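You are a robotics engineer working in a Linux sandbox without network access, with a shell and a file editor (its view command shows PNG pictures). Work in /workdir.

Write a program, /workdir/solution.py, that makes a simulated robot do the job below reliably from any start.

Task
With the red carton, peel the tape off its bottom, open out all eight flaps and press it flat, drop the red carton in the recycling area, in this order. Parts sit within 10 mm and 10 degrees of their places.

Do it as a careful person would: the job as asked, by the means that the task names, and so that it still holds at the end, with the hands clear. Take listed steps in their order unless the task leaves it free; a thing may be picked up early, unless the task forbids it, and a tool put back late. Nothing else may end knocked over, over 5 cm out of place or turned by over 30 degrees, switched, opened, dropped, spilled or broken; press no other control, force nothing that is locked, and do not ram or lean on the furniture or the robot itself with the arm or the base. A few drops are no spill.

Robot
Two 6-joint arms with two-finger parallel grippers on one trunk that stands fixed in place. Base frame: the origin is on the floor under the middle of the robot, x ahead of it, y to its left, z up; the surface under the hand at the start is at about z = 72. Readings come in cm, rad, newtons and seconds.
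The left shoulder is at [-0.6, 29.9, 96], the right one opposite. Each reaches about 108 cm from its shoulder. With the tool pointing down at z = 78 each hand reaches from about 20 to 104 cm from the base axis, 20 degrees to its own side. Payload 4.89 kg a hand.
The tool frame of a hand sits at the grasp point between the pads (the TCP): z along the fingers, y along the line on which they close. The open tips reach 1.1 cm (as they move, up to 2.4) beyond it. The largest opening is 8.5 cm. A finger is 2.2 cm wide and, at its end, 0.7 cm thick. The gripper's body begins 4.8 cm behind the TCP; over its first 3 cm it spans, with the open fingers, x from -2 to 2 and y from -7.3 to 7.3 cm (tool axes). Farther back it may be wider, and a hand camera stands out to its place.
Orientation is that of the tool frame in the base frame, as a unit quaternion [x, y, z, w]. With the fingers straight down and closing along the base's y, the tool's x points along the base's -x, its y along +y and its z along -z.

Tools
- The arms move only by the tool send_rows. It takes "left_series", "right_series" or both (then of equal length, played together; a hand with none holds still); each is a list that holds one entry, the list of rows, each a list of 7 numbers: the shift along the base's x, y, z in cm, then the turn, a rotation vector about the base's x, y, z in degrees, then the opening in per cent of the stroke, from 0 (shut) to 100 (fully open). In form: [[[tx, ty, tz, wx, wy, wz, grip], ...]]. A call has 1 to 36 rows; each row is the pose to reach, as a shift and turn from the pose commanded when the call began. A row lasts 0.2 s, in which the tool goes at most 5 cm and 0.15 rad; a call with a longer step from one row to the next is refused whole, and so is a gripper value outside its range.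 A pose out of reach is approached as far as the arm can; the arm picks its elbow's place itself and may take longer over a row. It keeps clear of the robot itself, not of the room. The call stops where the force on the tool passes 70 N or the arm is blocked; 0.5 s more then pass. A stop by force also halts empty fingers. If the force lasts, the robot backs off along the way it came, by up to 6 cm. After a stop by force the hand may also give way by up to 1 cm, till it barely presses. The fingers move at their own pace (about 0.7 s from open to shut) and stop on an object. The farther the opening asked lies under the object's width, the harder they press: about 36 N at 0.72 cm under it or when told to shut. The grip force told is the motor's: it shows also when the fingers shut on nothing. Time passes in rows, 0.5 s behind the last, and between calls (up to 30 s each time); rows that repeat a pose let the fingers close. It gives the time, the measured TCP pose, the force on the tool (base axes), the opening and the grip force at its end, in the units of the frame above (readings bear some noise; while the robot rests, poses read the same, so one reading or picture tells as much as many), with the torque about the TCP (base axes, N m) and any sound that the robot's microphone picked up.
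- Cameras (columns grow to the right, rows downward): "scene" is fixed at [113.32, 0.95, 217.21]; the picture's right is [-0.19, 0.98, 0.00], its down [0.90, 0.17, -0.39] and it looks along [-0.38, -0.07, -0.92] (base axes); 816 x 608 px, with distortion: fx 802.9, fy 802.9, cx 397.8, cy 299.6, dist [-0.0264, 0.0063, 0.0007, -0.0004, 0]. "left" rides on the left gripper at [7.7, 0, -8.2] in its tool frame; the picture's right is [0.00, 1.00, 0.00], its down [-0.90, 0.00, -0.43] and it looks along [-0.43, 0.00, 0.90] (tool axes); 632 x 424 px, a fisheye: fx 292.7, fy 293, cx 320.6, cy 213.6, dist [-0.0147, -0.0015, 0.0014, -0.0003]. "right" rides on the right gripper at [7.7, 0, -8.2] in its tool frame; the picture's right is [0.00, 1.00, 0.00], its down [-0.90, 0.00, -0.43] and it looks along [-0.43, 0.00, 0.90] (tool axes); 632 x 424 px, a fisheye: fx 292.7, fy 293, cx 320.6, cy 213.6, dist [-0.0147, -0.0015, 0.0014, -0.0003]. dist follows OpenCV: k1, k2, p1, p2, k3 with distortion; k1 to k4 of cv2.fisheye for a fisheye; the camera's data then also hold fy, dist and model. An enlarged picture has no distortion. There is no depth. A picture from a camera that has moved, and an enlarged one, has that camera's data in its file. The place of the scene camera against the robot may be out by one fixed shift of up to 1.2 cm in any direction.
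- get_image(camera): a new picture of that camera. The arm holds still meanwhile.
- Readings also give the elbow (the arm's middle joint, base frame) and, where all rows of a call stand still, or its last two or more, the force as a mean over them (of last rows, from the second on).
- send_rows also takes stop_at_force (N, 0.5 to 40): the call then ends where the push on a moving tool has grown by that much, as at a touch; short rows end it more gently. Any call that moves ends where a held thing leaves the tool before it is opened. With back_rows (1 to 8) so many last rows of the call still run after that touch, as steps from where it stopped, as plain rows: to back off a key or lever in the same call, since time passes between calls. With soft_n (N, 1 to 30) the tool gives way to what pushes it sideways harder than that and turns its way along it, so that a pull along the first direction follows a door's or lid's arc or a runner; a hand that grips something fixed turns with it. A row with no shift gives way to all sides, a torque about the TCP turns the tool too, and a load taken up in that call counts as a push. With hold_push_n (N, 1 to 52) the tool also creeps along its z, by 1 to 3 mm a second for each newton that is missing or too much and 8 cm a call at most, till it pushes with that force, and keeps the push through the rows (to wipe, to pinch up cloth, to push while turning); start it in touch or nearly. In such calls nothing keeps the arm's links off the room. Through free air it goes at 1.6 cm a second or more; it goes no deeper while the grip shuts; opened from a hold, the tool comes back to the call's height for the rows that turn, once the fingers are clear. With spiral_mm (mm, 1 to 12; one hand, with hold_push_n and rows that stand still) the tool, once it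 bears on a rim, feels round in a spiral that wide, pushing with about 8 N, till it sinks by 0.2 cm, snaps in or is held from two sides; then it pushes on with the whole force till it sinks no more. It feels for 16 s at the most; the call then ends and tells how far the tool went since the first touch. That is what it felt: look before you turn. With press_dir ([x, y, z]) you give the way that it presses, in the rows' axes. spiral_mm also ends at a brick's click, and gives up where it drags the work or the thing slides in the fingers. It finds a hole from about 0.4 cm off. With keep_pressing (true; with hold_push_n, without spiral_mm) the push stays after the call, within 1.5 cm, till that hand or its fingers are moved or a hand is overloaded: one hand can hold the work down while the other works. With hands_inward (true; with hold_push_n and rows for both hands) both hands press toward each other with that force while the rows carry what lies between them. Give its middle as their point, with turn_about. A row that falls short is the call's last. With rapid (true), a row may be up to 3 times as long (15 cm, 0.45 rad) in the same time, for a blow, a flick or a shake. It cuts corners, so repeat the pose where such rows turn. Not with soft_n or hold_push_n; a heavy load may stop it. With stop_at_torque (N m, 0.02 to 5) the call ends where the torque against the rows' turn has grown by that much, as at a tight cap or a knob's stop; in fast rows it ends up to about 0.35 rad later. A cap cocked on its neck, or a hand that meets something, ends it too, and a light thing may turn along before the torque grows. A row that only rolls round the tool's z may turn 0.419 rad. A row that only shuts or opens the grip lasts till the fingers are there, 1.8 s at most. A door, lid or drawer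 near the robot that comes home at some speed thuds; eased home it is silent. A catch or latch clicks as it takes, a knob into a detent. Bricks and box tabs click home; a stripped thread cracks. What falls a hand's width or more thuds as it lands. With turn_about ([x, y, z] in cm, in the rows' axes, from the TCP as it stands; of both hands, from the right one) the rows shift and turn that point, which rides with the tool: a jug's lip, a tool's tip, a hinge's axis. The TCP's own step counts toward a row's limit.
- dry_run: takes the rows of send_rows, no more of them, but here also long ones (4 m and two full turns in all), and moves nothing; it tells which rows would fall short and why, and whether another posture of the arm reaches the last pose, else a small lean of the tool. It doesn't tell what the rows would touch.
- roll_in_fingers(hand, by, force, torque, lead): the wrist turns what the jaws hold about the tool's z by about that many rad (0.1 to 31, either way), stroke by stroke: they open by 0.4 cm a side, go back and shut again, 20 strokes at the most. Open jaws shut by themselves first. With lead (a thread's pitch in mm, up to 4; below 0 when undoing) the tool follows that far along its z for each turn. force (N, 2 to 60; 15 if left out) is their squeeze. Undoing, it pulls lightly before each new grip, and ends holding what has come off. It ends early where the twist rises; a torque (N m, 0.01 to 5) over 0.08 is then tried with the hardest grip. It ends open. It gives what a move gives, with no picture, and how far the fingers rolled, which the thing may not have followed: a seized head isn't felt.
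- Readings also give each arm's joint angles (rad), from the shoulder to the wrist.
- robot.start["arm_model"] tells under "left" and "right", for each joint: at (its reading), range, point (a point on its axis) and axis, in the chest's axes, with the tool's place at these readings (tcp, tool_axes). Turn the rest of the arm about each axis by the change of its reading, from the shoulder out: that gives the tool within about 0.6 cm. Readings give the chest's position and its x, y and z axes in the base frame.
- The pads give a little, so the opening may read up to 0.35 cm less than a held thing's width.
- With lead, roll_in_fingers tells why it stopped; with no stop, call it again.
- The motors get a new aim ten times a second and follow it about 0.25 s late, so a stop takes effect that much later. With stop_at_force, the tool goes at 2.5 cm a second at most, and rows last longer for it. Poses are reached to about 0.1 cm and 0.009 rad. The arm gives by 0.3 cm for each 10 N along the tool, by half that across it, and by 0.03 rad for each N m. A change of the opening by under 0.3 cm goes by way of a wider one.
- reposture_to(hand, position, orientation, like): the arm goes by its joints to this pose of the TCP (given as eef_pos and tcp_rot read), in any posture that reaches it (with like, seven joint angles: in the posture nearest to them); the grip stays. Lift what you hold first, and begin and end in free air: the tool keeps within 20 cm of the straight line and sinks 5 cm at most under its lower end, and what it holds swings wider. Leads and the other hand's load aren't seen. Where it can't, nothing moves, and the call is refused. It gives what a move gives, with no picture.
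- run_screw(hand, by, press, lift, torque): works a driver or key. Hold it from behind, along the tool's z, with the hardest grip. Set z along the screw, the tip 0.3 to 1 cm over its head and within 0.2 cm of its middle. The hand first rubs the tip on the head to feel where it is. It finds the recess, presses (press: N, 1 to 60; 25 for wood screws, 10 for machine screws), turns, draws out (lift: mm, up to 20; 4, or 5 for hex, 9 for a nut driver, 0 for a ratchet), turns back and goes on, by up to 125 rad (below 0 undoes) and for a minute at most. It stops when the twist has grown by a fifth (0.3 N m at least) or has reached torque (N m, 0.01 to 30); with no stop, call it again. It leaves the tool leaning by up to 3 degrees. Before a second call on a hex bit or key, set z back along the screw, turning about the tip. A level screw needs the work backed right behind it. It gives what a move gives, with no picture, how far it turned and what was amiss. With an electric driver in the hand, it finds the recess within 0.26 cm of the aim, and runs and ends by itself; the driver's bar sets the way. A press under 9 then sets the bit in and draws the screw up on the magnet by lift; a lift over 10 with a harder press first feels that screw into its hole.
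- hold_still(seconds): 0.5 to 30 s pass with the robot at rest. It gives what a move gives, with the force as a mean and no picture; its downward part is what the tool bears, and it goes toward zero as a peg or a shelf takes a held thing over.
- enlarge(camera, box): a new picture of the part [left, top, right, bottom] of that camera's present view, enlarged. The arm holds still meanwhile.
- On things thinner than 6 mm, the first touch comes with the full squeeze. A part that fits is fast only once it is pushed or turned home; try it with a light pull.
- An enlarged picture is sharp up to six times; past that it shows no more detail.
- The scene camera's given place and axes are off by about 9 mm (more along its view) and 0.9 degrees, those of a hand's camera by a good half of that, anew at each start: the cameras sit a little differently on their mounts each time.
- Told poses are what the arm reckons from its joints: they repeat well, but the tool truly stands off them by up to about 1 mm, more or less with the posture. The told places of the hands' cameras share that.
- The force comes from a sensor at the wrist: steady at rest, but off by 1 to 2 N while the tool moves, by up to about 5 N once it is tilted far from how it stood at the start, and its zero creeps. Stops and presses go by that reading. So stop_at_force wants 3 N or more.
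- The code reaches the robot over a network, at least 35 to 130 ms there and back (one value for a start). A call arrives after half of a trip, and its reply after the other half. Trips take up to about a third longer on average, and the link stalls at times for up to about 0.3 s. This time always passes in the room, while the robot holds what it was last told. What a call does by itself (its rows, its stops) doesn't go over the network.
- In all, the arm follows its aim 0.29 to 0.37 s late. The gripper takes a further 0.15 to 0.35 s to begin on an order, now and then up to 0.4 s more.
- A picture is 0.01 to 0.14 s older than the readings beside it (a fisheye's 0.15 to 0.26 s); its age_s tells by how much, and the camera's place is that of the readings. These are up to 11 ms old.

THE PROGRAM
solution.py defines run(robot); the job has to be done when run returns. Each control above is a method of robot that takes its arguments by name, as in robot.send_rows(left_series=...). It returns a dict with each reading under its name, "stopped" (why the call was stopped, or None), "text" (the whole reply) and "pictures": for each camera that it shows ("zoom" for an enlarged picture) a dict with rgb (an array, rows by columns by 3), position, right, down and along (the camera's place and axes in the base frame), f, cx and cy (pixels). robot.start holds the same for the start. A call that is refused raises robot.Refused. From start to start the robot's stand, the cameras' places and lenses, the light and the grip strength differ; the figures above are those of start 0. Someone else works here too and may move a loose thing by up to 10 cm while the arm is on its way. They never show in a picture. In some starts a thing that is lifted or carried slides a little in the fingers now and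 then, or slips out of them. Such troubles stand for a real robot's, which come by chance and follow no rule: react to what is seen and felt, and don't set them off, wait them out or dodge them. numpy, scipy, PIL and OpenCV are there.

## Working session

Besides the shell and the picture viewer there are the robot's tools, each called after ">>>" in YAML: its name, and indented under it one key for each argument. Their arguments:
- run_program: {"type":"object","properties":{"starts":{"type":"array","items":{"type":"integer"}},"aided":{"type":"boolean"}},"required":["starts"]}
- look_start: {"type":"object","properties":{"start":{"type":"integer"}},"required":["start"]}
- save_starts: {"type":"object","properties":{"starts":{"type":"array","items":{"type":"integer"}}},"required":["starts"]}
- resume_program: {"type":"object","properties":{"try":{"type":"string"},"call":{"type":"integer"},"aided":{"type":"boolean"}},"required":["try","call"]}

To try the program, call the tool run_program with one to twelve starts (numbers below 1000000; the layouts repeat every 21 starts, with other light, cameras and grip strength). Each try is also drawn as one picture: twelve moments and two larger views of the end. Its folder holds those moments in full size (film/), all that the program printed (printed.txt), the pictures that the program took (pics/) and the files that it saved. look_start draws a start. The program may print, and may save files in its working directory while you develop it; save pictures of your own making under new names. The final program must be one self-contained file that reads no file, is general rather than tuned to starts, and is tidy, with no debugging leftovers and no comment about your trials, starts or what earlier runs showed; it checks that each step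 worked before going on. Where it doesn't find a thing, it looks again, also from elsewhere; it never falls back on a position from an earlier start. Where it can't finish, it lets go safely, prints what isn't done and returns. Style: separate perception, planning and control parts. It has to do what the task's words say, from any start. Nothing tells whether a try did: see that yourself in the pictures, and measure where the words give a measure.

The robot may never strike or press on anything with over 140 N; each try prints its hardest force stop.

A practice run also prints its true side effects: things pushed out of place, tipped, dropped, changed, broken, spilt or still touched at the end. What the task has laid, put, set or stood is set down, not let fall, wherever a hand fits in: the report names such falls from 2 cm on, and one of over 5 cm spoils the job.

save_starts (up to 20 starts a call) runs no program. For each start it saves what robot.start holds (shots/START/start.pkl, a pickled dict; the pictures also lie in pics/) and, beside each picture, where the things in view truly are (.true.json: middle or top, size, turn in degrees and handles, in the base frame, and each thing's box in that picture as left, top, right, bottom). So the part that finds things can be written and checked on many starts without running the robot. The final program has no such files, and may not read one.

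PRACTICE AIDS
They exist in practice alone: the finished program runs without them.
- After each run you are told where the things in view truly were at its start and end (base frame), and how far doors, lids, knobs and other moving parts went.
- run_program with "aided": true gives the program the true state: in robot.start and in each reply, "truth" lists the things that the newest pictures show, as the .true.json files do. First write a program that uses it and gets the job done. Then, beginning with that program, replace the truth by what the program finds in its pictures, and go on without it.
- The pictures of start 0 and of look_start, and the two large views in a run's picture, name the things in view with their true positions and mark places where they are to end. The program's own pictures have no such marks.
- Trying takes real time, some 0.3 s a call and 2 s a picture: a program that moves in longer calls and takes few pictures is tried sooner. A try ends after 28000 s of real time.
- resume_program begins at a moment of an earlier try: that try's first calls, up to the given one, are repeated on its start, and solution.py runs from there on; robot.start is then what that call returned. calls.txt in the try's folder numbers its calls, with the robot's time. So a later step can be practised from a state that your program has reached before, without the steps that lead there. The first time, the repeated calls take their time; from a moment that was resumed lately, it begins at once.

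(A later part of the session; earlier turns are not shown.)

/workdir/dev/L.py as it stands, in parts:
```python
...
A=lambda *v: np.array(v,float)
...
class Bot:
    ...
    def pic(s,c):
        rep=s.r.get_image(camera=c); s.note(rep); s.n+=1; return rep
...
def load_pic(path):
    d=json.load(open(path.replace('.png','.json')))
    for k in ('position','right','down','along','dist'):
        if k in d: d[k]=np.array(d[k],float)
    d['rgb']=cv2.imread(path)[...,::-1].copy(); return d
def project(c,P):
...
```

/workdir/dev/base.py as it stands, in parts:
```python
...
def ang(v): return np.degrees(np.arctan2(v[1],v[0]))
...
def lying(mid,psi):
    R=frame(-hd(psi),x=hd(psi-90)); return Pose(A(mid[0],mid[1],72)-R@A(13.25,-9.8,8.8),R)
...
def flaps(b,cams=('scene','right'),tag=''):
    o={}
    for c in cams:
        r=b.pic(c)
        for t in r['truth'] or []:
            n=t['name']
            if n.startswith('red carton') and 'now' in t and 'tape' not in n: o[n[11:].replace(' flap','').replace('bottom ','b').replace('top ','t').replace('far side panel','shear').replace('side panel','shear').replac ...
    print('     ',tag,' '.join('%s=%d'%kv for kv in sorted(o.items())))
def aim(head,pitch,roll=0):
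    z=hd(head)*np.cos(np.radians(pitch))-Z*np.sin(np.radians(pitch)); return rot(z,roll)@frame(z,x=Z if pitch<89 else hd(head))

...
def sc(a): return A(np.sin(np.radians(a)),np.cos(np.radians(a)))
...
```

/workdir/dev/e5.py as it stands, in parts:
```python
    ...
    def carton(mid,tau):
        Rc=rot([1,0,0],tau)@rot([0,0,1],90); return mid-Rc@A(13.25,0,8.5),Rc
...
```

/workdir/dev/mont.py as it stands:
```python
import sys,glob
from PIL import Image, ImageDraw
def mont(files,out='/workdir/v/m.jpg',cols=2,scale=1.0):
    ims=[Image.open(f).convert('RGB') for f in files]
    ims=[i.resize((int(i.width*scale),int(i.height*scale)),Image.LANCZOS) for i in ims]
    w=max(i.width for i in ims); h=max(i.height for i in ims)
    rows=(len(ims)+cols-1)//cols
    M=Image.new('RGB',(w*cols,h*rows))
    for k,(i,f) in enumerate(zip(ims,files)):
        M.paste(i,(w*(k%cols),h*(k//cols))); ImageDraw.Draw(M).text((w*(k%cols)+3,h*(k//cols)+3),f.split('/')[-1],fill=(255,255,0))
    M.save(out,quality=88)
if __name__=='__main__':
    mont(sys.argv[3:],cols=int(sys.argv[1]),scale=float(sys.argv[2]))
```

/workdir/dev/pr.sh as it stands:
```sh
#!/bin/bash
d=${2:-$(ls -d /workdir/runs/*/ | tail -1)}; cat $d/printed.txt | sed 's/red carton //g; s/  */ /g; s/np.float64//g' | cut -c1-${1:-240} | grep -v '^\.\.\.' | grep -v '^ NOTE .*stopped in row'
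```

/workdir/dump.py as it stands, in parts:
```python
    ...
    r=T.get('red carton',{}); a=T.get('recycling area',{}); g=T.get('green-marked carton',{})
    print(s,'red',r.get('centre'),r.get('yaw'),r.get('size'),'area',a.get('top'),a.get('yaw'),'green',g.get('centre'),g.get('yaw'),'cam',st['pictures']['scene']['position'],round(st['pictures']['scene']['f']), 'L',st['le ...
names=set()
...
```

```bash
cd /workdir/dev; cat > grip3d.py <<'EOF'
from L import *
def boxpts(x,poly,step=0.25):
    import cv2
    poly=np.array(poly,float); lo,hi=poly.min(0),poly.max(0)
    Y,Zz=np.meshgrid(np.linspace(lo[0],hi[0],int((hi[0]-lo[0])/step)+2),np.linspace(lo[1],hi[1],int((hi[1]-lo[1])/step)+2))
    P=[(y,z) for y,z in zip(Y.ravel(),Zz.ravel()) if cv2.pointPolygonTest(poly.astype(np.float32),(float(y),float(z)),True)>-0.01]
    return np.array([(a,y,z) for a in np.linspace(-x,x,int(2*x/step)+2) for y,z in P])
def gripper(g):
    q=np.interp(g,[0,50,100],[0.8,0.42,0]); c,s=np.cos(q),np.sin(q)
    sh=A(3.7*c-4.4*s-3.7,3.7*s+4.4*c-4.4); o={}
    d=A(3.06+3.15*c+0.38*s,5.49-13.8+3.15*s-0.38*c); f=A(6.82,-3.96)+sh
    parts={'pad':(1.1,A([4.27,-2.6],[4.97,-2.6],[4.97,1.1],[4.27,1.1])+sh),
      'fol':(1.35,A([4.4,-2.6],[5.6,-2.2],[7.3,-3.6],[7.3,-4.5],[4.6,-3.9])+sh),
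      'coup':(1.1,[f+(.55,0),f-(.55,0),d-(.55,.5),d+(.6,-.5),d+(.6,.3)]),
      'spr':(1.95,[A(0.9,-7.3),A(1.8,-8.1),A(5.4,-3.7)+sh,A(4.6,-2.9)+sh])}
    for n,(x,poly) in parts.items():
        P=boxpts(x,poly,0.2 if n=='pad' else 0.4); o[n+'+']=P; o[n+'-']=P*[1,-1,1]
    a=np.linspace(0,2*np.pi,30)
    o['base']=np.array([(3.75*np.cos(t)*min(1,(-z-4.5)/3.5),4.3*np.sin(t),z) for t in a for z in np.arange(-6.3,-14,-.6)])
    o['wrist']=np.array([(4.3*np.cos(t),4.3*np.sin(t),z) for t in a for z in np.arange(-14,-29,-.8)])
    o['cam']=A(7.7,0,-8.2)+np.array([(x,y,z) for x in np.linspace(-3,2,6) for y in np.linspace(-2.3,2.3,6) for z in np.linspace(-3,1,5)])
    return o
_G={}
def report(C,p,R,g,tag=''):
    G=_G.setdefault(g,None) or gripper(g); _G[g]=G
    out=[]; wall=(9,''); tab=(9,'')
    for n,P in G.items():
        Q=(p+P@R.T-C.O)@C.R; u,v,w=Q.T
        for lo,hi in((A(26.35,-9.8,.55),A(26.65,9.8,17.05)),(A(-.15,-9.8,.55),A(.15,9.8,17.05)),(A(0,9.5,.2),A(26.5,9.8,17.4)),(A(0,-9.8,.2),A(26.5,-9.5,17.4))):
            wall=min(wall,(np.linalg.norm(Q-np.clip(Q,lo,hi),axis=1).min(),n))
        tab=min(tab,(v.min()+9.8,n))
        for f,ok,a,b_ in(('U',(u>.15)&(u<26.35),9.65-v,.2-w),('D',(u>.15)&(u<26.35),v+9.65,.2-w),('F',abs(v)<9.35,u,.5-w),('B',abs(v)<9.35,26.5-u,.5-w)):
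            r=np.hypot(a,b_); m=ok&(r<9.5)
            if m.any():
                t=np.degrees(np.arctan2(a[m],b_[m])); out.append((f,'%s:%.0f..%.0f(r%.1f)'%(n,t.min(),t.max(),r[m][t.argmin()])))
    return '%s wall %.2f %s tab %.1f %s'%(tag,*wall,*tab),out
def show(C,way,flaps='UD'):
    for k,(p,R,g) in enumerate(way):
        s,out=report(C,p,R,g,str(k)); print(s,'|',' | '.join(f+' '+' '.join(t for ff,t in out if ff==f) for f in flaps))
EOF
cat > t.py <<'EOF'
from grip3d import *
exec(open('base.py').read())
C=lying((68,-17),-131); hu=ang(-C.R[:,0]); hw=ang(C.R[:,2])
def fin(uvw,head,pitch,side,corner=1):
    R=aim(head,pitch,180); y=R[:,1]*np.sign(R[:,1]@side); x=R[:,0]*np.sign(R[2,0])
    return C(*uvw)-1.1*R[:,2]-4.27*y-1.1*corner*x,R,100
W=C.R[:,2]
print('upper')
way=[fin((26.1,0.9,-0.1),hu+30,40,W),fin((25.6,1.0,-0.7),hu+30,40,W),fin((24.6,1.3,-1.8),hu+25,40,W)]
for a in np.linspace(70,-60,10):
    s,c=sc(a); way.append(fin((24.0,9.65-6.8*s-1.9,0.2-6.8*c),hu+np.interp(a,[30,70],[10,20]),40,W))
show(C,way)
print('lower')
way=[fin((26.1,-0.7,-0.1),hu+30,50,W),fin((25.6,-0.9,-0.7),hu+30,50,W),fin((24.6,-1.3,-1.8),hu+25,50,W)]
for a in np.linspace(70,0,6):
    s,c=sc(a); way.append(fin((23.5,-9.65+6.8*s+1.6*c,0.2-6.8*c),hu+np.interp(a,[30,70],[10,20]),np.interp(a,[30,70],[62,52]),W))
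show(C,way)
for sg in(-1,1):
    print('end',sg); u0=13.25+sg*13.25
    R=aim(ang(C.R[:,2])+sg*35,36,180); y=R[:,1]*np.sign(R[:,1]@C.R[:,2])
    T=lambda u,w,v=-4: (C(u,v,w)-1.1*R[:,2]-4.25*y,R,100)
    def P(a):
        s,c=sc(a); return T(u0-sg*(7.8*s+0.6*c),0.5-7.8*c+0.6*s,np.interp(a,[40,90],[-2.5,-4]))
    show(C,[T(13.25-sg*5,-9,0),T(13.25-sg*3,-4,-3),T(13.25+sg*1.2,2.8),T(13.25+sg*4.6,2.6)]+[P(a) for a in (95,70,40,10,-35)],'UDFB')
EOF
python3 t.py | cut -c1-260
```

```text
upper
0 wall 0.04 pad+ tab 7.8 cam | U pad+:87..90(r8.8) | D 
1 wall 0.76 pad+ tab 7.9 cam | U pad+:81..88(r8.3) | D 
2 wall 2.17 pad+ tab 8.2 cam | U pad+:68..81(r7.4) | D pad+:78..78(r9.5)
3 wall 1.83 fol+ tab 8.2 cam | U pad+:63..79(r7.0) | D 
4 wall 2.79 fol+ tab 9.0  | U pad+:51..68(r7.1) | D 
5 wall 3.62 fol+ tab 9.0  | U pad+:38..59(r7.1) | D 
6 wall 4.28 fol+ tab 9.0  | U pad+:25..50(r7.2) | D 
7 wall 4.54 fol+ tab 9.0  | U pad+:12..39(r7.2) | D 
8 wall 4.92 fol+ tab 9.0  | U pad+:-2..28(r6.5) | D 
9 wall 5.35 fol+ tab 9.0  | U pad+:-17..15(r6.5) | D 
10 wall 5.29 pad+ tab 9.0  | U pad+:-32..1(r6.5) | D 
11 wall 4.46 pad+ tab 9.0  | U pad+:-47..-14(r6.6) | D 
12 wall 3.66 pad+ tab 9.0  | U pad+:-62..-32(r6.6) | D 
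lower
0 wall 0.04 pad+ tab 7.7 pad+ | U spr-:25..31(r9.4) | D pad+:87..90(r8.7)
1 wall 0.76 pad+ tab 7.5 pad+ | U spr-:24..28(r9.4) base:14..24(r8.0) | D pad+:81..88(r8.2)
2 wall 1.83 fol+ tab 7.1 pad+ | U pad+:72..78(r9.1) base:12..31(r9.2) | D pad+:69..81(r7.4)
3 wall 0.92 fol+ tab 5.7 pad+ | U fol+:71..82(r8.9) spr+:47..76(r8.4) base:14..44(r8.6) | D pad+:62..76(r6.3)
4 wall 1.97 fol+ tab 5.4 pad+ | U fol+:67..74(r9.4) spr+:39..68(r9.5) base:14..36(r8.9) | D pad+:51..68(r6.8)
5 wall 2.96 fol+ tab 4.8 pad+ | U base:18..35(r9.1) | D pad+:40..60(r7.2)
6 wall 3.71 coup+ tab 3.7 pad+ | U  | D pad+:29..54(r7.3) fol+:53..67(r9.3)
7 wall 4.31 coup+ tab 2.3 pad+ | U  | D pad+:17..46(r7.3) fol+:43..63(r8.9) coup+:57..61(r9.1) spr+:51..52(r9.4)
8 wall 4.51 coup+ tab 0.7 pad+ | U  | D pad+:5..37(r7.2) fol+:33..56(r8.1) coup+:50..53(r8.0) spr+:35..46(r8.9)
end -1
0 wall 9.00  tab 6.8 cam | U  | D  | F  | B 
1 wall 7.08 pad+ tab 3.8 cam | U  | D pad+:49..67(r9.5) | F  | B fol+:33..55(r8.5) coup+:25..47(r9.4)
2 wall 4.61 pad+ tab 2.8 cam | U fol+:98..98(r9.4) coup+:65..95(r9.4) spr+:61..96(r9.3) spr-:50..59(r9.1) base:14..77(r8.9) wrist:-3..34(r9.5) | D pad+:87..118(r6.9) pad-:51..75(r9.0) fol+:83..101(r7.5) fol-:47..58(r9.2) coup+:78..99(r9.5) spr+:62..94(r9.4) sp
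3 wall 2.58 pad- tab 2.8 cam | U fol+:97..97(r9.3) coup+:64..94(r9.4) spr+:60..95(r9.4) spr-:49..58(r9.2) base:14..75(r9.1) wrist:-2..33(r9.4) | D pad+:85..117(r7.0) pad-:50..73(r9.1) fol+:81..100(r7.5) fol-:46..57(r9.3) coup+:78..97(r9.5) spr+:61..93(r9.5) sp
4 wall 3.14 pad- tab 2.8 cam | U fol+:88..92(r9.5) coup+:60..89(r9.5) spr+:55..90(r8.7) spr-:49..51(r9.5) base:13..70(r9.2) wrist:2..27(r9.4) | D pad+:79..111(r7.1) pad-:46..67(r9.5) fol+:75..95(r7.7) fol-:45..45(r9.5) coup+:73..92(r9.5) spr+:59..88(r9.5) | F 
5 wall 5.55 pad+ tab 3.4 cam | U fol+:70..74(r9.5) coup+:41..68(r9.4) spr+:52..69(r9.5) base:28..41(r9.4) | D pad+:58..83(r8.9) pad-:35..49(r9.3) fol+:57..71(r9.3) coup+:62..67(r9.5) spr+:52..59(r9.2) | F pad+:67..81(r9.5) pad-:-3..13(r6.9) fol-:7..10(r9.3) sp
6 wall 7.12 pad+ tab 4.3 cam | U  | D pad+:47..62(r9.4) | F pad+:43..51(r9.5) | B 
7 wall 6.98 pad+ tab 4.3 cam | U  | D  | F pad+:13..23(r7.2) | B 
8 wall 6.87 pad+ tab 4.3 cam | U  | D  | F pad+:-35..-8(r7.6) fol+:-16..10(r8.5) coup+:-2..8(r8.4) spr+:-17..-4(r9.1) | B 
end 1
0 wall 9.00  tab 6.8 cam | U  | D  | F  | B 
1 wall 7.08 pad- tab 3.8 cam | U  | D pad-:49..67(r9.5) | F fol-:33..55(r8.5) coup-:25..47(r9.4) | B 
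2 wall 4.61 pad- tab 2.8 cam | U fol-:98..98(r9.4) coup-:65..95(r9.4) spr+:50..59(r9.1) spr-:61..96(r9.3) base:14..77(r8.9) wrist:-3..34(r9.5) | D pad+:51..75(r9.0) pad-:87..118(r6.9) fol+:47..58(r9.2) fol-:83..101(r7.5) coup-:78..99(r9.5) spr+:46..54(r9.2) sp
3 wall 2.58 pad+ tab 2.8 cam | U fol-:97..97(r9.3) coup-:64..94(r9.4) spr+:49..58(r9.2) spr-:60..95(r9.4) base:14..75(r9.1) wrist:-2..33(r9.4) | D pad+:50..73(r9.1) pad-:85..117(r7.0) fol+:46..57(r9.3) fol-:81..100(r7.5) coup-:78..97(r9.5) spr+:45..51(r9.3) sp
4 wall 3.14 pad+ tab 2.8 cam | U fol-:88..92(r9.5) coup-:60..89(r9.5) spr+:49..51(r9.5) spr-:55..90(r8.7) base:13..70(r9.2) wrist:2..27(r9.4) | D pad+:46..67(r9.5) pad-:79..111(r7.1) fol+:45..45(r9.5) fol-:75..95(r7.7) coup-:73..92(r9.5) spr-:59..88(r9.5) | F 
5 wall 5.55 pad- tab 3.4 cam | U fol-:70..74(r9.5) coup-:41..68(r9.4) spr-:52..69(r9.5) base:28..41(r9.4) | D pad+:35..49(r9.3) pad-:58..83(r8.9) fol-:57..71(r9.3) coup-:62..67(r9.5) spr-:52..59(r9.2) | F  | B pad+:-3..13(r6.9) pad-:67..81(r9.5) fol+:7..10(r9.
6 wall 7.12 pad- tab 4.3 cam | U  | D pad-:47..62(r9.4) | F  | B pad-:43..51(r9.5)
7 wall 6.98 pad- tab 4.3 cam | U  | D  | F  | B pad-:13..23(r7.2)
8 wall 6.87 pad- tab 4.3 cam | U  | D  | F  | B pad-:-35..-8(r7.6) fol-:-16..10(r8.5) coup-:-2..8(r8.4) spr-:-17..-4(r9.1)
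```

```bash
cd /workdir/shots; python3 /workdir/dev/mont.py 4 0.47 $(for i in 1 2 3 4 6 8 10 11 13 15 17 19 22 26 31 36; do echo $i/pics/000_scene.png; done); cat 0/pics/000_scene.true.json | python3 -c "
import json,sys
d=json.load(sys.stdin)
for t in d['things']: print({k:v for k,v in t.items() if k!='box'})" | cut -c1-260 | grep -v -E "green|foil"
```

```text
{'name': 'red carton', 'centre': [59.0, -21.0, 80.8], 'size': [19.0, 0.3, 16.5], 'yaw': -87.0, 'tilt': 0, 'foot_top_z': [72.5, 89.1]}
{'name': 'recycling area', 'top': [88.5, 12.0, 72.0], 'size': [52.0, 50.0], 'yaw': -90.0}
{'name': 'red carton top right flap', 'centre': [72.5, -26.3, 92.4], 'handles': [[72.4, -23.5, 94.7]], 'moves': 'turns', 'axis': [-1.0, -0.05, 0.0], 'pivot': [72.7, -30.0, 89.4], 'now': 51.2, 'shut_open': [90.0, 0.0]}
{'name': 'red carton top front flap', 'centre': [55.2, -21.2, 91.9], 'handles': [[52.3, -21.3, 94.1]], 'moves': 'turns', 'axis': [-0.05, 1.0, 0.0], 'pivot': [59.0, -21.0, 89.1], 'now': -53.3, 'shut_open': [90.0, 0.0]}
{'name': 'red carton top left flap', 'centre': [71.9, -12.9, 93.7], 'handles': [[71.9, -14.6, 96.8]], 'moves': 'turns', 'axis': [1.0, 0.05, 0.0], 'pivot': [71.8, -10.7, 89.4], 'now': 27.4, 'shut_open': [90.0, 0.0]}
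{'name': 'red carton side panel', 'centre': [72.7, -30.0, 80.8], 'handles': [[72.7, -30.0, 87.4]], 'moves': 'turns', 'axis': [0.0, 0.0, 1.0], 'pivot': [59.6, -30.5, 80.7], 'now': -0.0, 'shut_open': [0.0, 88.0]}
```

View /workdir/v/m.jpg

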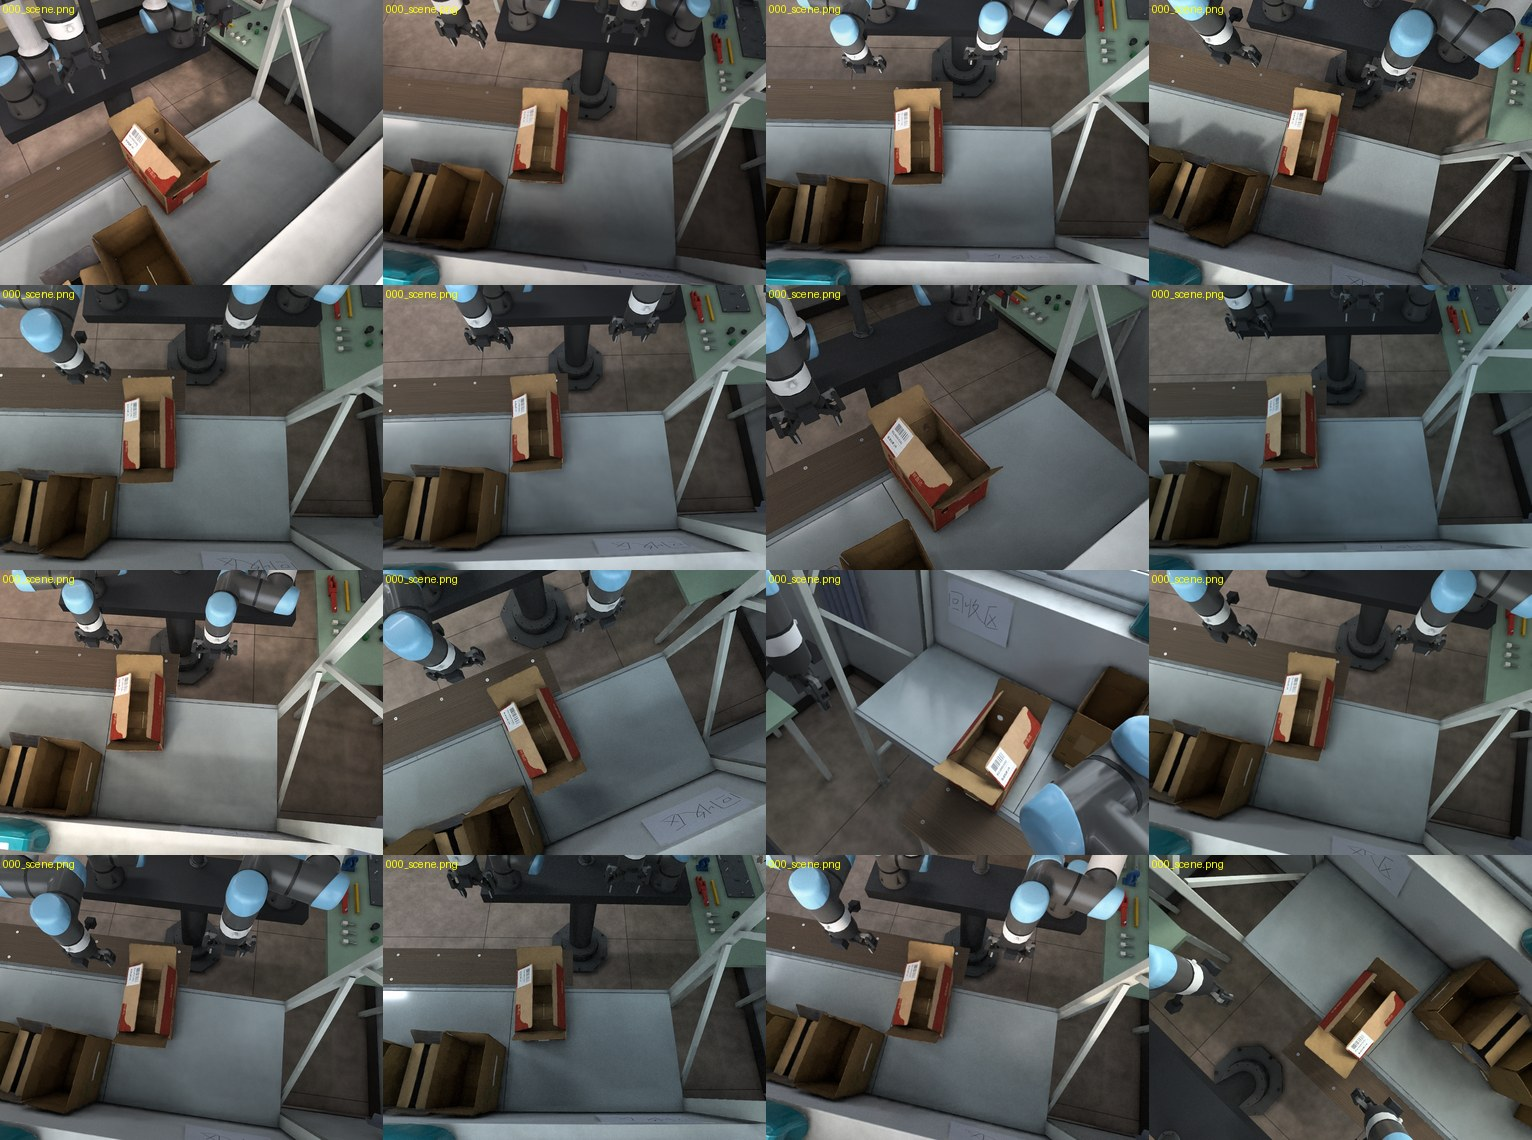

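```bash
cd /workdir/dev; cat > t.py <<'EOF'
from L import *
import cv2
fs=['/workdir/shots/%d/pics/000_scene.png'%i for i in (1,4,11,15,36)]+['/workdir/runs/021_start%d/pics/%s.png'%x for x in((3,'092_right'),(7,'146_right'),(7,'145_left'),(5,'119_right'),(8,'067_right'))]
rows=[]
for f in fs:
    im=cv2.imread(f); im=cv2.resize(im,(380,270),interpolation=cv2.INTER_AREA); l=np.log(im.astype(float)+4)
    rg=l[...,2]-l[...,1]; gb=l[...,1]-l[...,0]
    c=lambda x,lo,hi: cv2.applyColorMap(np.clip((x-lo)/(hi-lo)*255,0,255).astype(np.uint8),cv2.COLORMAP_JET)
    rows.append(np.vstack([im,c(rg,-.2,.8),c(gb,-.2,.8)]))
cv2.imwrite('/workdir/v/m.jpg',np.vstack([np.hstack(rows[:5]),np.hstack(rows[5:])]))
EOF
python3 t.py
```

```text
(no output)
```

View /workdir/v/m.jpg

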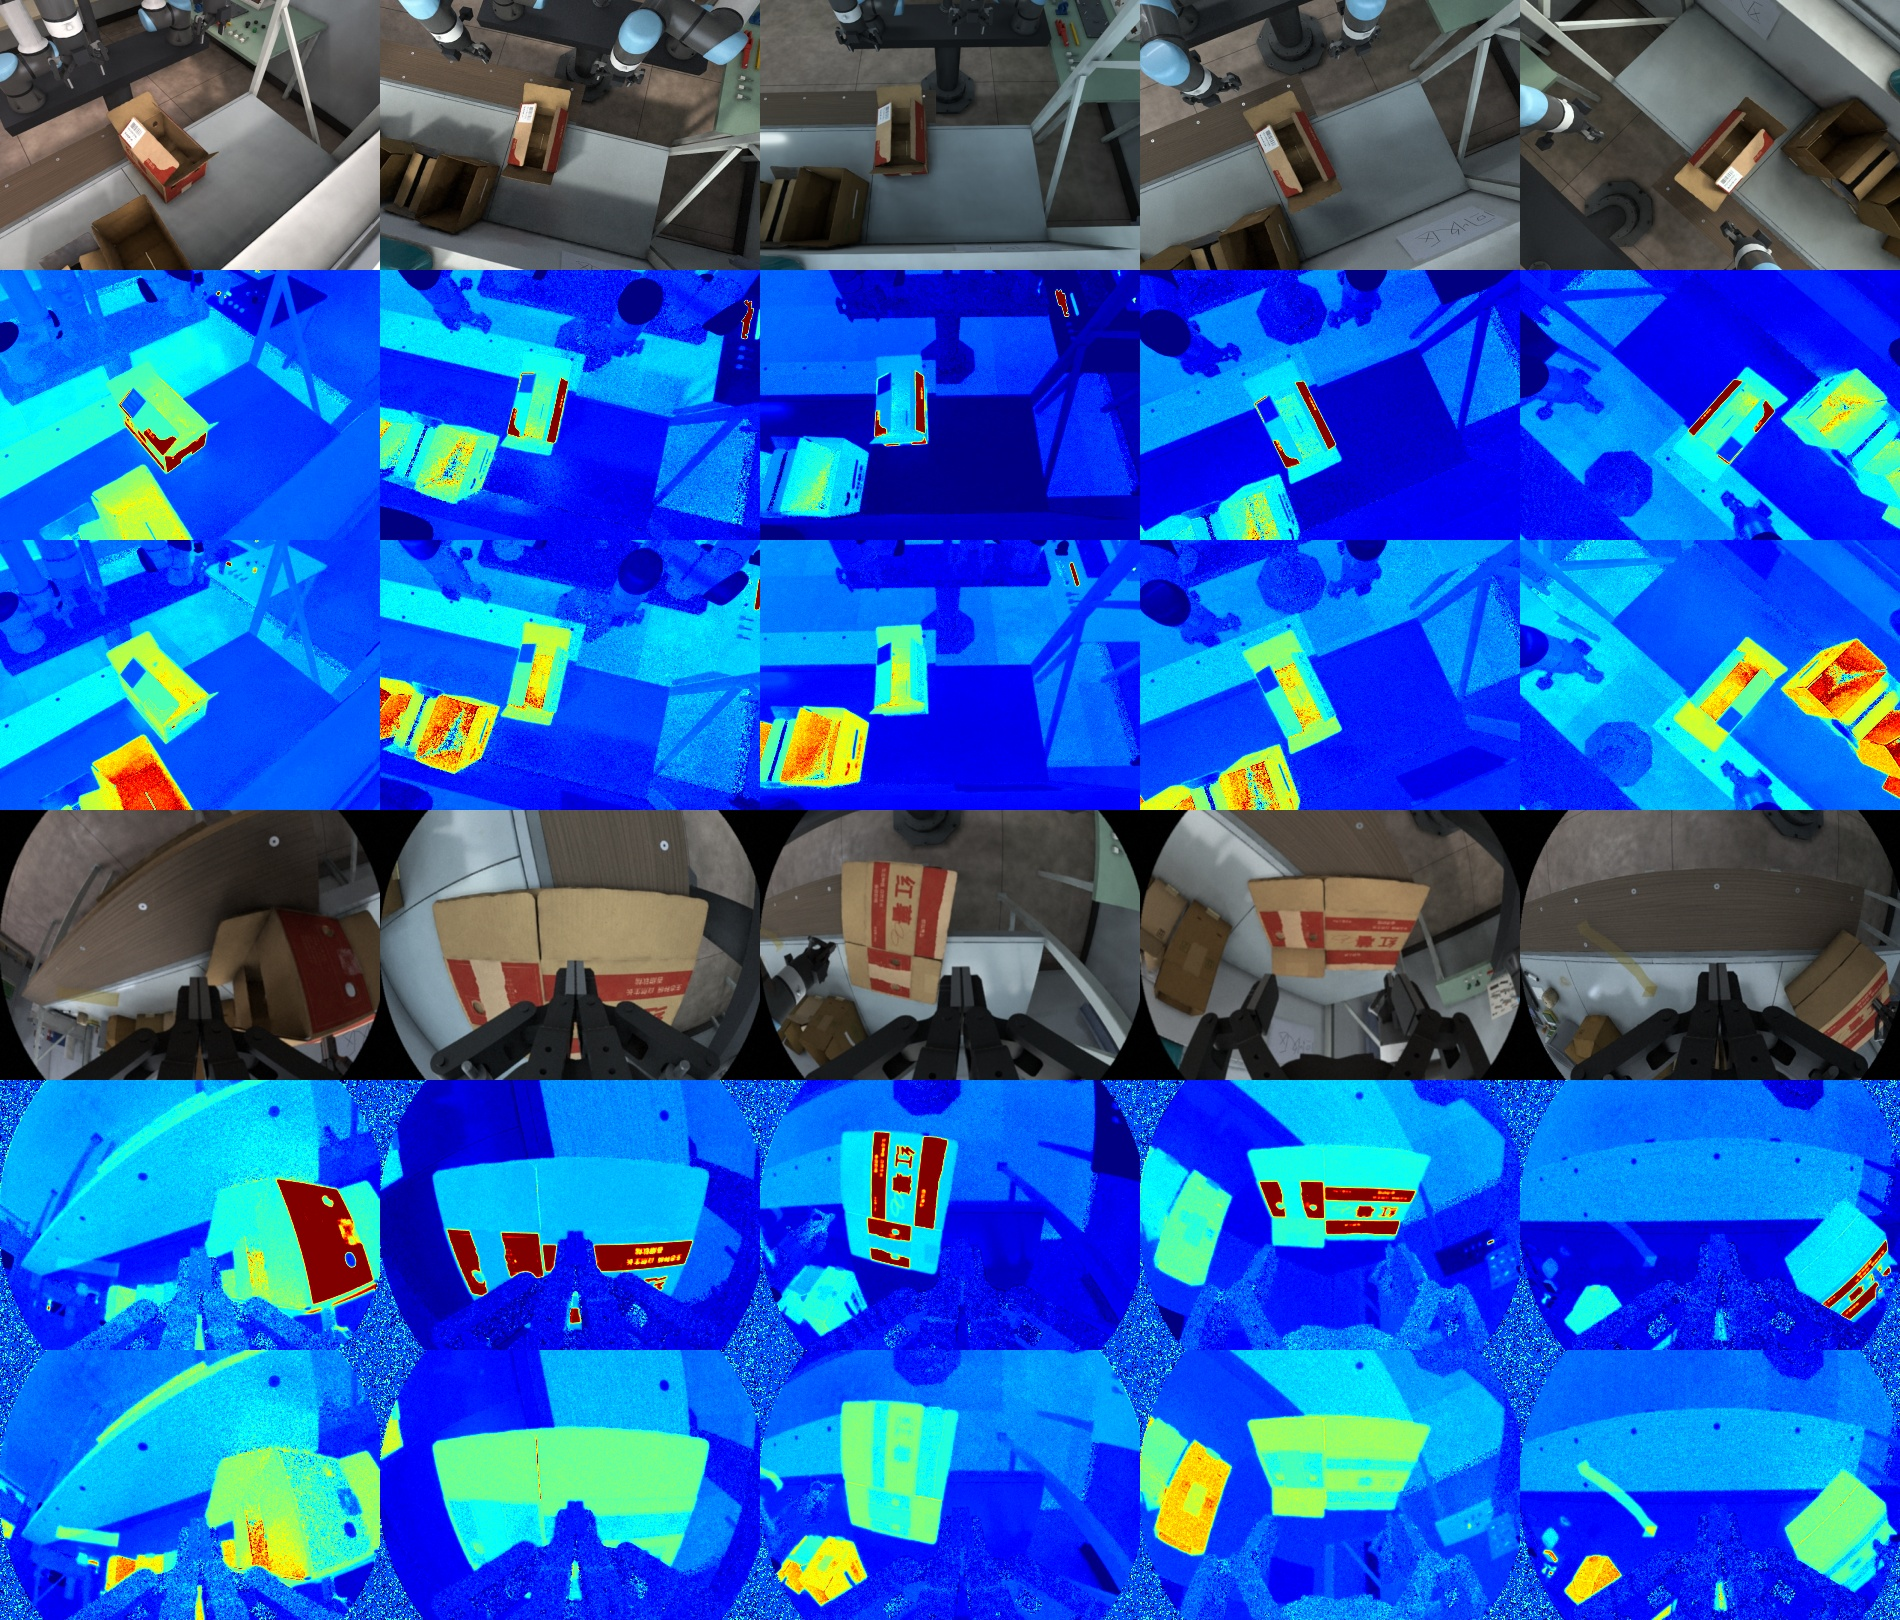

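```bash
mkdir -p /workdir/dev/src; cd /workdir/dev; cat > src/a_geometry.py <<'EOF'
"""Untape, open, flatten and put away the red carton.

Lengths are in cm and angles in degrees. The file has five parts: geometry,
perception, planning, control, and the job that ties them together.
"""
from dataclasses import dataclass, field, replace

import cv2
import numpy as np
from scipy.spatial.transform import Rotation

# ============================================================== geometry

TABLE_Z = 72.0
UP = np.array([0.0, 0.0, 1.0])


def vec(*values):
    return np.array(values, float)


def unit(v):
    return np.asarray(v, float) / np.linalg.norm(v)


def sin_cos(angle):
    return vec(np.sin(np.radians(angle)), np.cos(np.radians(angle)))


def level(heading):
    """The level unit vector with this heading."""
    s, c = sin_cos(heading)
    return vec(c, s, 0)


def heading_of(v):
    return float(np.degrees(np.arctan2(v[1], v[0])))


def wrap(angle):
    return (angle + 180) % 360 - 180


def turn(axis, angle):
    return Rotation.from_rotvec(unit(axis) * np.radians(angle)).as_matrix()


def frame(z, x):
    """Axes (as columns) with the given z, and x as near as can be to the given one."""
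    z = unit(z)
    x = unit(x - np.dot(x, z) * z)
    return np.column_stack([x, np.cross(z, x), z])


# The carton's own axes: u runs from its front wall to its back wall, v from its
# right wall to its left wall and w from its bottom to its top.
LENGTH, WIDTH, HEIGHT = 26.5, 19.0, 17.6
BOARD = 0.3
SIDE = WIDTH / 2 + BOARD / 2
FLAP = 9.5
FLAT_SHEAR = 88.5
FLAT_LENGTH = LENGTH + WIDTH

WALLS = ("front", "right", "back", "left")
TOP_FLAPS = tuple("top " + wall for wall in WALLS)
BOTTOM_FLAPS = tuple("bottom " + wall for wall in WALLS)
# A flap is shut at 90, in line with its wall at 0 and bent outward below 0.
SHUT_CARTON = {**dict.fromkeys(TOP_FLAPS, 0.0), **dict.fromkeys(BOTTOM_FLAPS, 90.0)}


@dataclass(frozen=True)
class Carton:
    """The carton on the table: upright, or lying on its right wall.

    x, y is the middle of its footprint and heading is that of its u axis.
    """
    x: float
    y: float
    heading: float
    lying: bool = False
    shear: float = 0.0
    flaps: dict = field(default_factory=lambda: dict(SHUT_CARTON))
    floor: float = TABLE_Z

    @property
    def middle(self):
        return vec(self.x, self.y, self.floor)

    @property
    def axes(self):
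        u = level(self.heading)
        if self.lying:
            return np.column_stack([u, UP, np.cross(u, UP)])
        return np.column_stack([u, np.cross(UP, u), UP])

    @property
    def origin(self):
        if not self.lying:
            return self.middle - self.axes @ vec(LENGTH / 2, 0, 0)
        length = LENGTH + WIDTH * sin_cos(self.shear)[0]
        return self.middle - self.axes @ vec(length / 2, -SIDE - BOARD / 2, HEIGHT / 2)

    def at(self, u, v, w):
        return self.origin + self.axes @ vec(u, v, w)

    def local(self, point):
        return (point - self.origin) @ self.axes

    def moved(self, shift=(0, 0), spin=0.0):
        return replace(self, x=self.x + shift[0], y=self.y + shift[1], heading=self.heading + spin)

    def bent(self, flaps):
        return replace(self, flaps={**self.flaps, **flaps})

    def wall_lines(self):
        """Each wall's two ends in the u, v plane, in anticlockwise order."""
        right_front, right_back = vec(0, -SIDE), vec(LENGTH, -SIDE)
        across = 2 * SIDE * sin_cos(self.shear)
        corners = (right_front + across, right_front, right_back, right_back + across)
        return {wall: (corners[i], corners[(i + 1) % 4]) for i, wall in enumerate(WALLS)}

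    def patch(self, name, along=(0.0, 1.0), out=(0.0, 1.0)):
        """A rectangle of a wall or flap, given in fractions of it, in the carton's axes.

        Its corners run anticlockwise when it is seen from its printed side.
        """
        end, _, wall = name.rpartition(" ")
        first, last = (vec(*point, 0) for point in self.wall_lines()[wall])
        if end:
            s, c = sin_cos(self.flaps[name])
            sign = 1 if end == "top" else -1
            reach = FLAP * (s * np.cross(UP, unit(last - first)) + sign * c * UP)
            base = UP * (HEIGHT / 2 + sign * (HEIGHT / 2 - BOARD))
        else:
            sign, reach, base = 1, UP * (HEIGHT - 2 * BOARD), UP * BOARD
        corners = [(along[0], out[0]), (along[1], out[0]), (along[1], out[1]), (along[0], out[1])]
        return np.array([first + a * (last - first) + base + b * reach for a, b in corners[::sign]])
EOF
cat > t.py <<'EOF'
from L import load_pic, project
exec(open('src/a_geometry.py').read())
def tex(C,name,pic,s=8):
    q=C.patch(name)@C.axes.T+C.origin
    n=np.cross(q[1]-q[0],q[3]-q[0]); assert n@(pic['position']-q[0])>0,name
    W=int(np.linalg.norm(q[1]-q[0])*s); H=int(np.linalg.norm(q[3]-q[0])*s)
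    a,b=np.meshgrid(np.linspace(-.1,1.1,int(W*1.2)),np.linspace(1.1,-.1,int(H*1.2)))
    uv=project(pic,q[0]+a[...,None]*(q[1]-q[0])+b[...,None]*(q[3]-q[0])).astype(np.float32)
    im=cv2.remap(pic['rgb'],uv[...,0],uv[...,1],cv2.INTER_CUBIC); im=np.clip(im*1.5,0,255).astype(np.uint8)
    for t in np.linspace(0,1,11):
        x=int((t+.1)*W); y=int((1.1-t)*H); cv2.line(im,(x,0),(x,8),(0,255,255)); cv2.line(im,(0,y),(8,y),(0,255,255))
    cv2.rectangle(im,(int(.1*W),int(.1*H)),(int(1.1*W),int(1.1*H)),(0,255,0))
    o=np.zeros((190,270,3),np.uint8); o[:im.shape[0],:im.shape[1]]=im; cv2.putText(o,name,(5,185),0,.5,(255,255,0)); return o
R='/workdir/runs/'; T=[]
up=Carton(72.22,-20.36,2.8).bent({'top right':51,'top left':27,'top front':-53,'top back':-29})
upB=up.moved((-5,10))
fl=Carton(*(vec(76.6,-14.85,0)+22.75*level(169)+8.8*level(79))[:2],169,True,88.5,dict.fromkeys(SHUT_CARTON,0))
ly=Carton(68.07,-16.88,138.7,True)
for C,n,f in ((fl,'left',R+'021_start7/pics/145_left.png'),(fl,'front',R+'021_start7/pics/145_left.png'),(fl,'top left',R+'021_start7/pics/145_left.png'),(ly,'back',R+'021_start3/pics/071_right.png'),(ly,'back',R+'021_start3/pics/023_right.png'),(upB,'right','/workdir/shots/10/pics/000_scene.png'),(upB,'right','/workdir/shots/1/pics/000_right.png'),(up,'right','/workdir/shots/0/pics/000_right.png'),(up,'top right','/workdir/shots/0/pics/000_right.png'),(up,'top left','/workdir/shots/0/pics/000_left.png'),(up,'left','/workdir/shots/0/pics/000_left.png'),(upB,'back','/workdir/shots/10/pics/000_scene.png')):
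    T.append(tex(C,n,load_pic(f)))
cv2.imwrite('/workdir/v/m.jpg',np.vstack([np.hstack(T[i:i+4]) for i in(0,4,8)])[...,::-1])
import pickle
P=np.array([[*s['left_eef_pos'],*s['right_eef_pos'],*s['left_tcp_rot'],*s['right_tcp_rot'],*s['chest position']] for s in(pickle.load(open(f'/workdir/shots/{i}/start.pkl','rb')) for i in range(40))])
print(P.min(0),P.max(0))
P=np.degrees([[*s['left_joint angles'],*s['right_joint angles']] for s in(pickle.load(open(f'/workdir/shots/{i}/start.pkl','rb')) for i in range(40))])
print(P.min(0),P.max(0)); print(pickle.load(open(f'/workdir/shots/0/start.pkl','rb')).keys())
EOF
python3 t.py; cd /workdir; dev/pr.sh 120 runs/021_start5 | sed -n '/ grip /,$p' | grep -E "^ b|^ s|^ t|^\[" | grep -v "^ bottom" | cut -c1-110
```

```text
[ 45.86   4.2  108.25  46.49 -47.13 108.07  -0.     1.    -0.    -0.    -0.     1.    -0.    -0.    -0.03  -0.02  95.99] [ 55.41  22.62 118.22  64.38 -20.82 118.94   0.     1.     0.     0.     0.     1.     0.     0.     0.02   0.02  96.02]
[  6.99  -2.29   0.    77.58  84.22  89.9    7.1  -21.49 -13.52   0.    80.67  82.62  89.78 -21.43] [ 28.59  12.2    0.    94.71  98.09  90.13  28.71   9.4   10.77   0.   108.17  99.01  90.18   9.4 ]
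dict_keys(['stopped', 'text', 'time', 'left_eef_pos', 'left_tcp_rot', 'left_contact_force', 'left_moment', 'left_gripper_width', 'left_grip_force', 'left_joint angles', 'left_elbow', 'right_eef_pos', 'right_tcp_rot', 'right_contact_force', 'right_moment', 'right_gripper_width', 'right_grip_force', 'right_joint angles', 'right_elbow', 'chest position', 'chest axes', 'pictures', 'arm_model'])
[137] grip t=224.5 L p[59.17 -0.92 72.68] F[ 3. -1.6 2.6] M[ 0.23 0.2 -0.11] w0.72 gf22 R p[ 45.05 -45.13 109.
 bback=0 bfront=0 bleft=0 bright=0 shear=88 tfront=-2 tleft=0 tright=2
[140] lift t=227.4 L p[59.16 -0.88 81.66] F[ 3.2 -1.6 0.2] M[ 0.55 0.48 -0.17] w0.72 gf22 R p[ 45.05 -45.13 10
 bback=-7 bfront=0 bleft=3 bright=0 shear=88 tback=-24 tfront=-2 tleft=1 tright=2
[145] over t=231.2 L p[70.99 11.96 81.63] F[ 3.3 -2.4 -0.1] M[-0.04 0.66 0.33] w0.72 gf22 R p[ 45.05 -45.13 10
 bback=-7 bfront=0 bleft=3 bright=0 shear=88 tback=-25 tfront=-2 tleft=1 tright=2
[150] low t=233.4 L p[70.98 11.99 78.14] F[ 2.9 -1.9 0.2] M[-0.01 0.37 0.29] w0.72 gf22 R p[ 45.05 -45.13 109.
 bback=-8 bfront=0 bleft=3 bright=0 shear=88 tback=-21 tfront=-2 tleft=1 tright=2
[155] tilt t=237.4 L p[75.93 11.95 76.51] F[ 1. -0.5 -0.5] M[0.01 0.09 0.03] w8.47 gf0 R p[ 45.04 -45.13 109.5
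 bback=-5 bfront=-1 bleft=5 bright=2 shear=82 tback=-5 tfront=-11 tleft=5 tright=9
[159] steep t=240.0 L p[76.09 11.92 75.27] F[2.2 0.4 1. ] M[-0.08 -0.93 -0.03] w8.55 gf1 R p[ 45.04 -45.12 109
 bback=-9 bfront=0 bleft=3 bright=0 shear=88 tback=-13 tfront=-12 tleft=-6 tright=8
[163] out t=242.8 L p[72.07 11.9 75.21] F[2. 0.1 1.4] M[-0.01 -0.98 0. ] w8.55 gf1 R p[ 45.04 -45.13 109.51] F
 bback=-10 bfront=0 bleft=3 bright=0 shear=88 tback=-13 tfront=-14 tleft=-6 tright=9
 bback=0 bfront=0 bleft=0 bright=0 shear=88 tback=0 tfront=-6 tleft=0 tright=0
 bback=0 shear=-88
[177] on flat t=256.3 L p[78.25 11.99 74.05] F[-4.6 1.3 11.9] M[ 0.07 -0.05 0.01] w8.55 gf2 R p[ 45. -45.13 10
[178] slid t=259.3 L p[88.19 11.92 74.04] F[-5.9 -0.6 13.2] M[ 0.11 -0.04 0.02] w8.55 gf0 R p[ 44.98 -45.17 10
```

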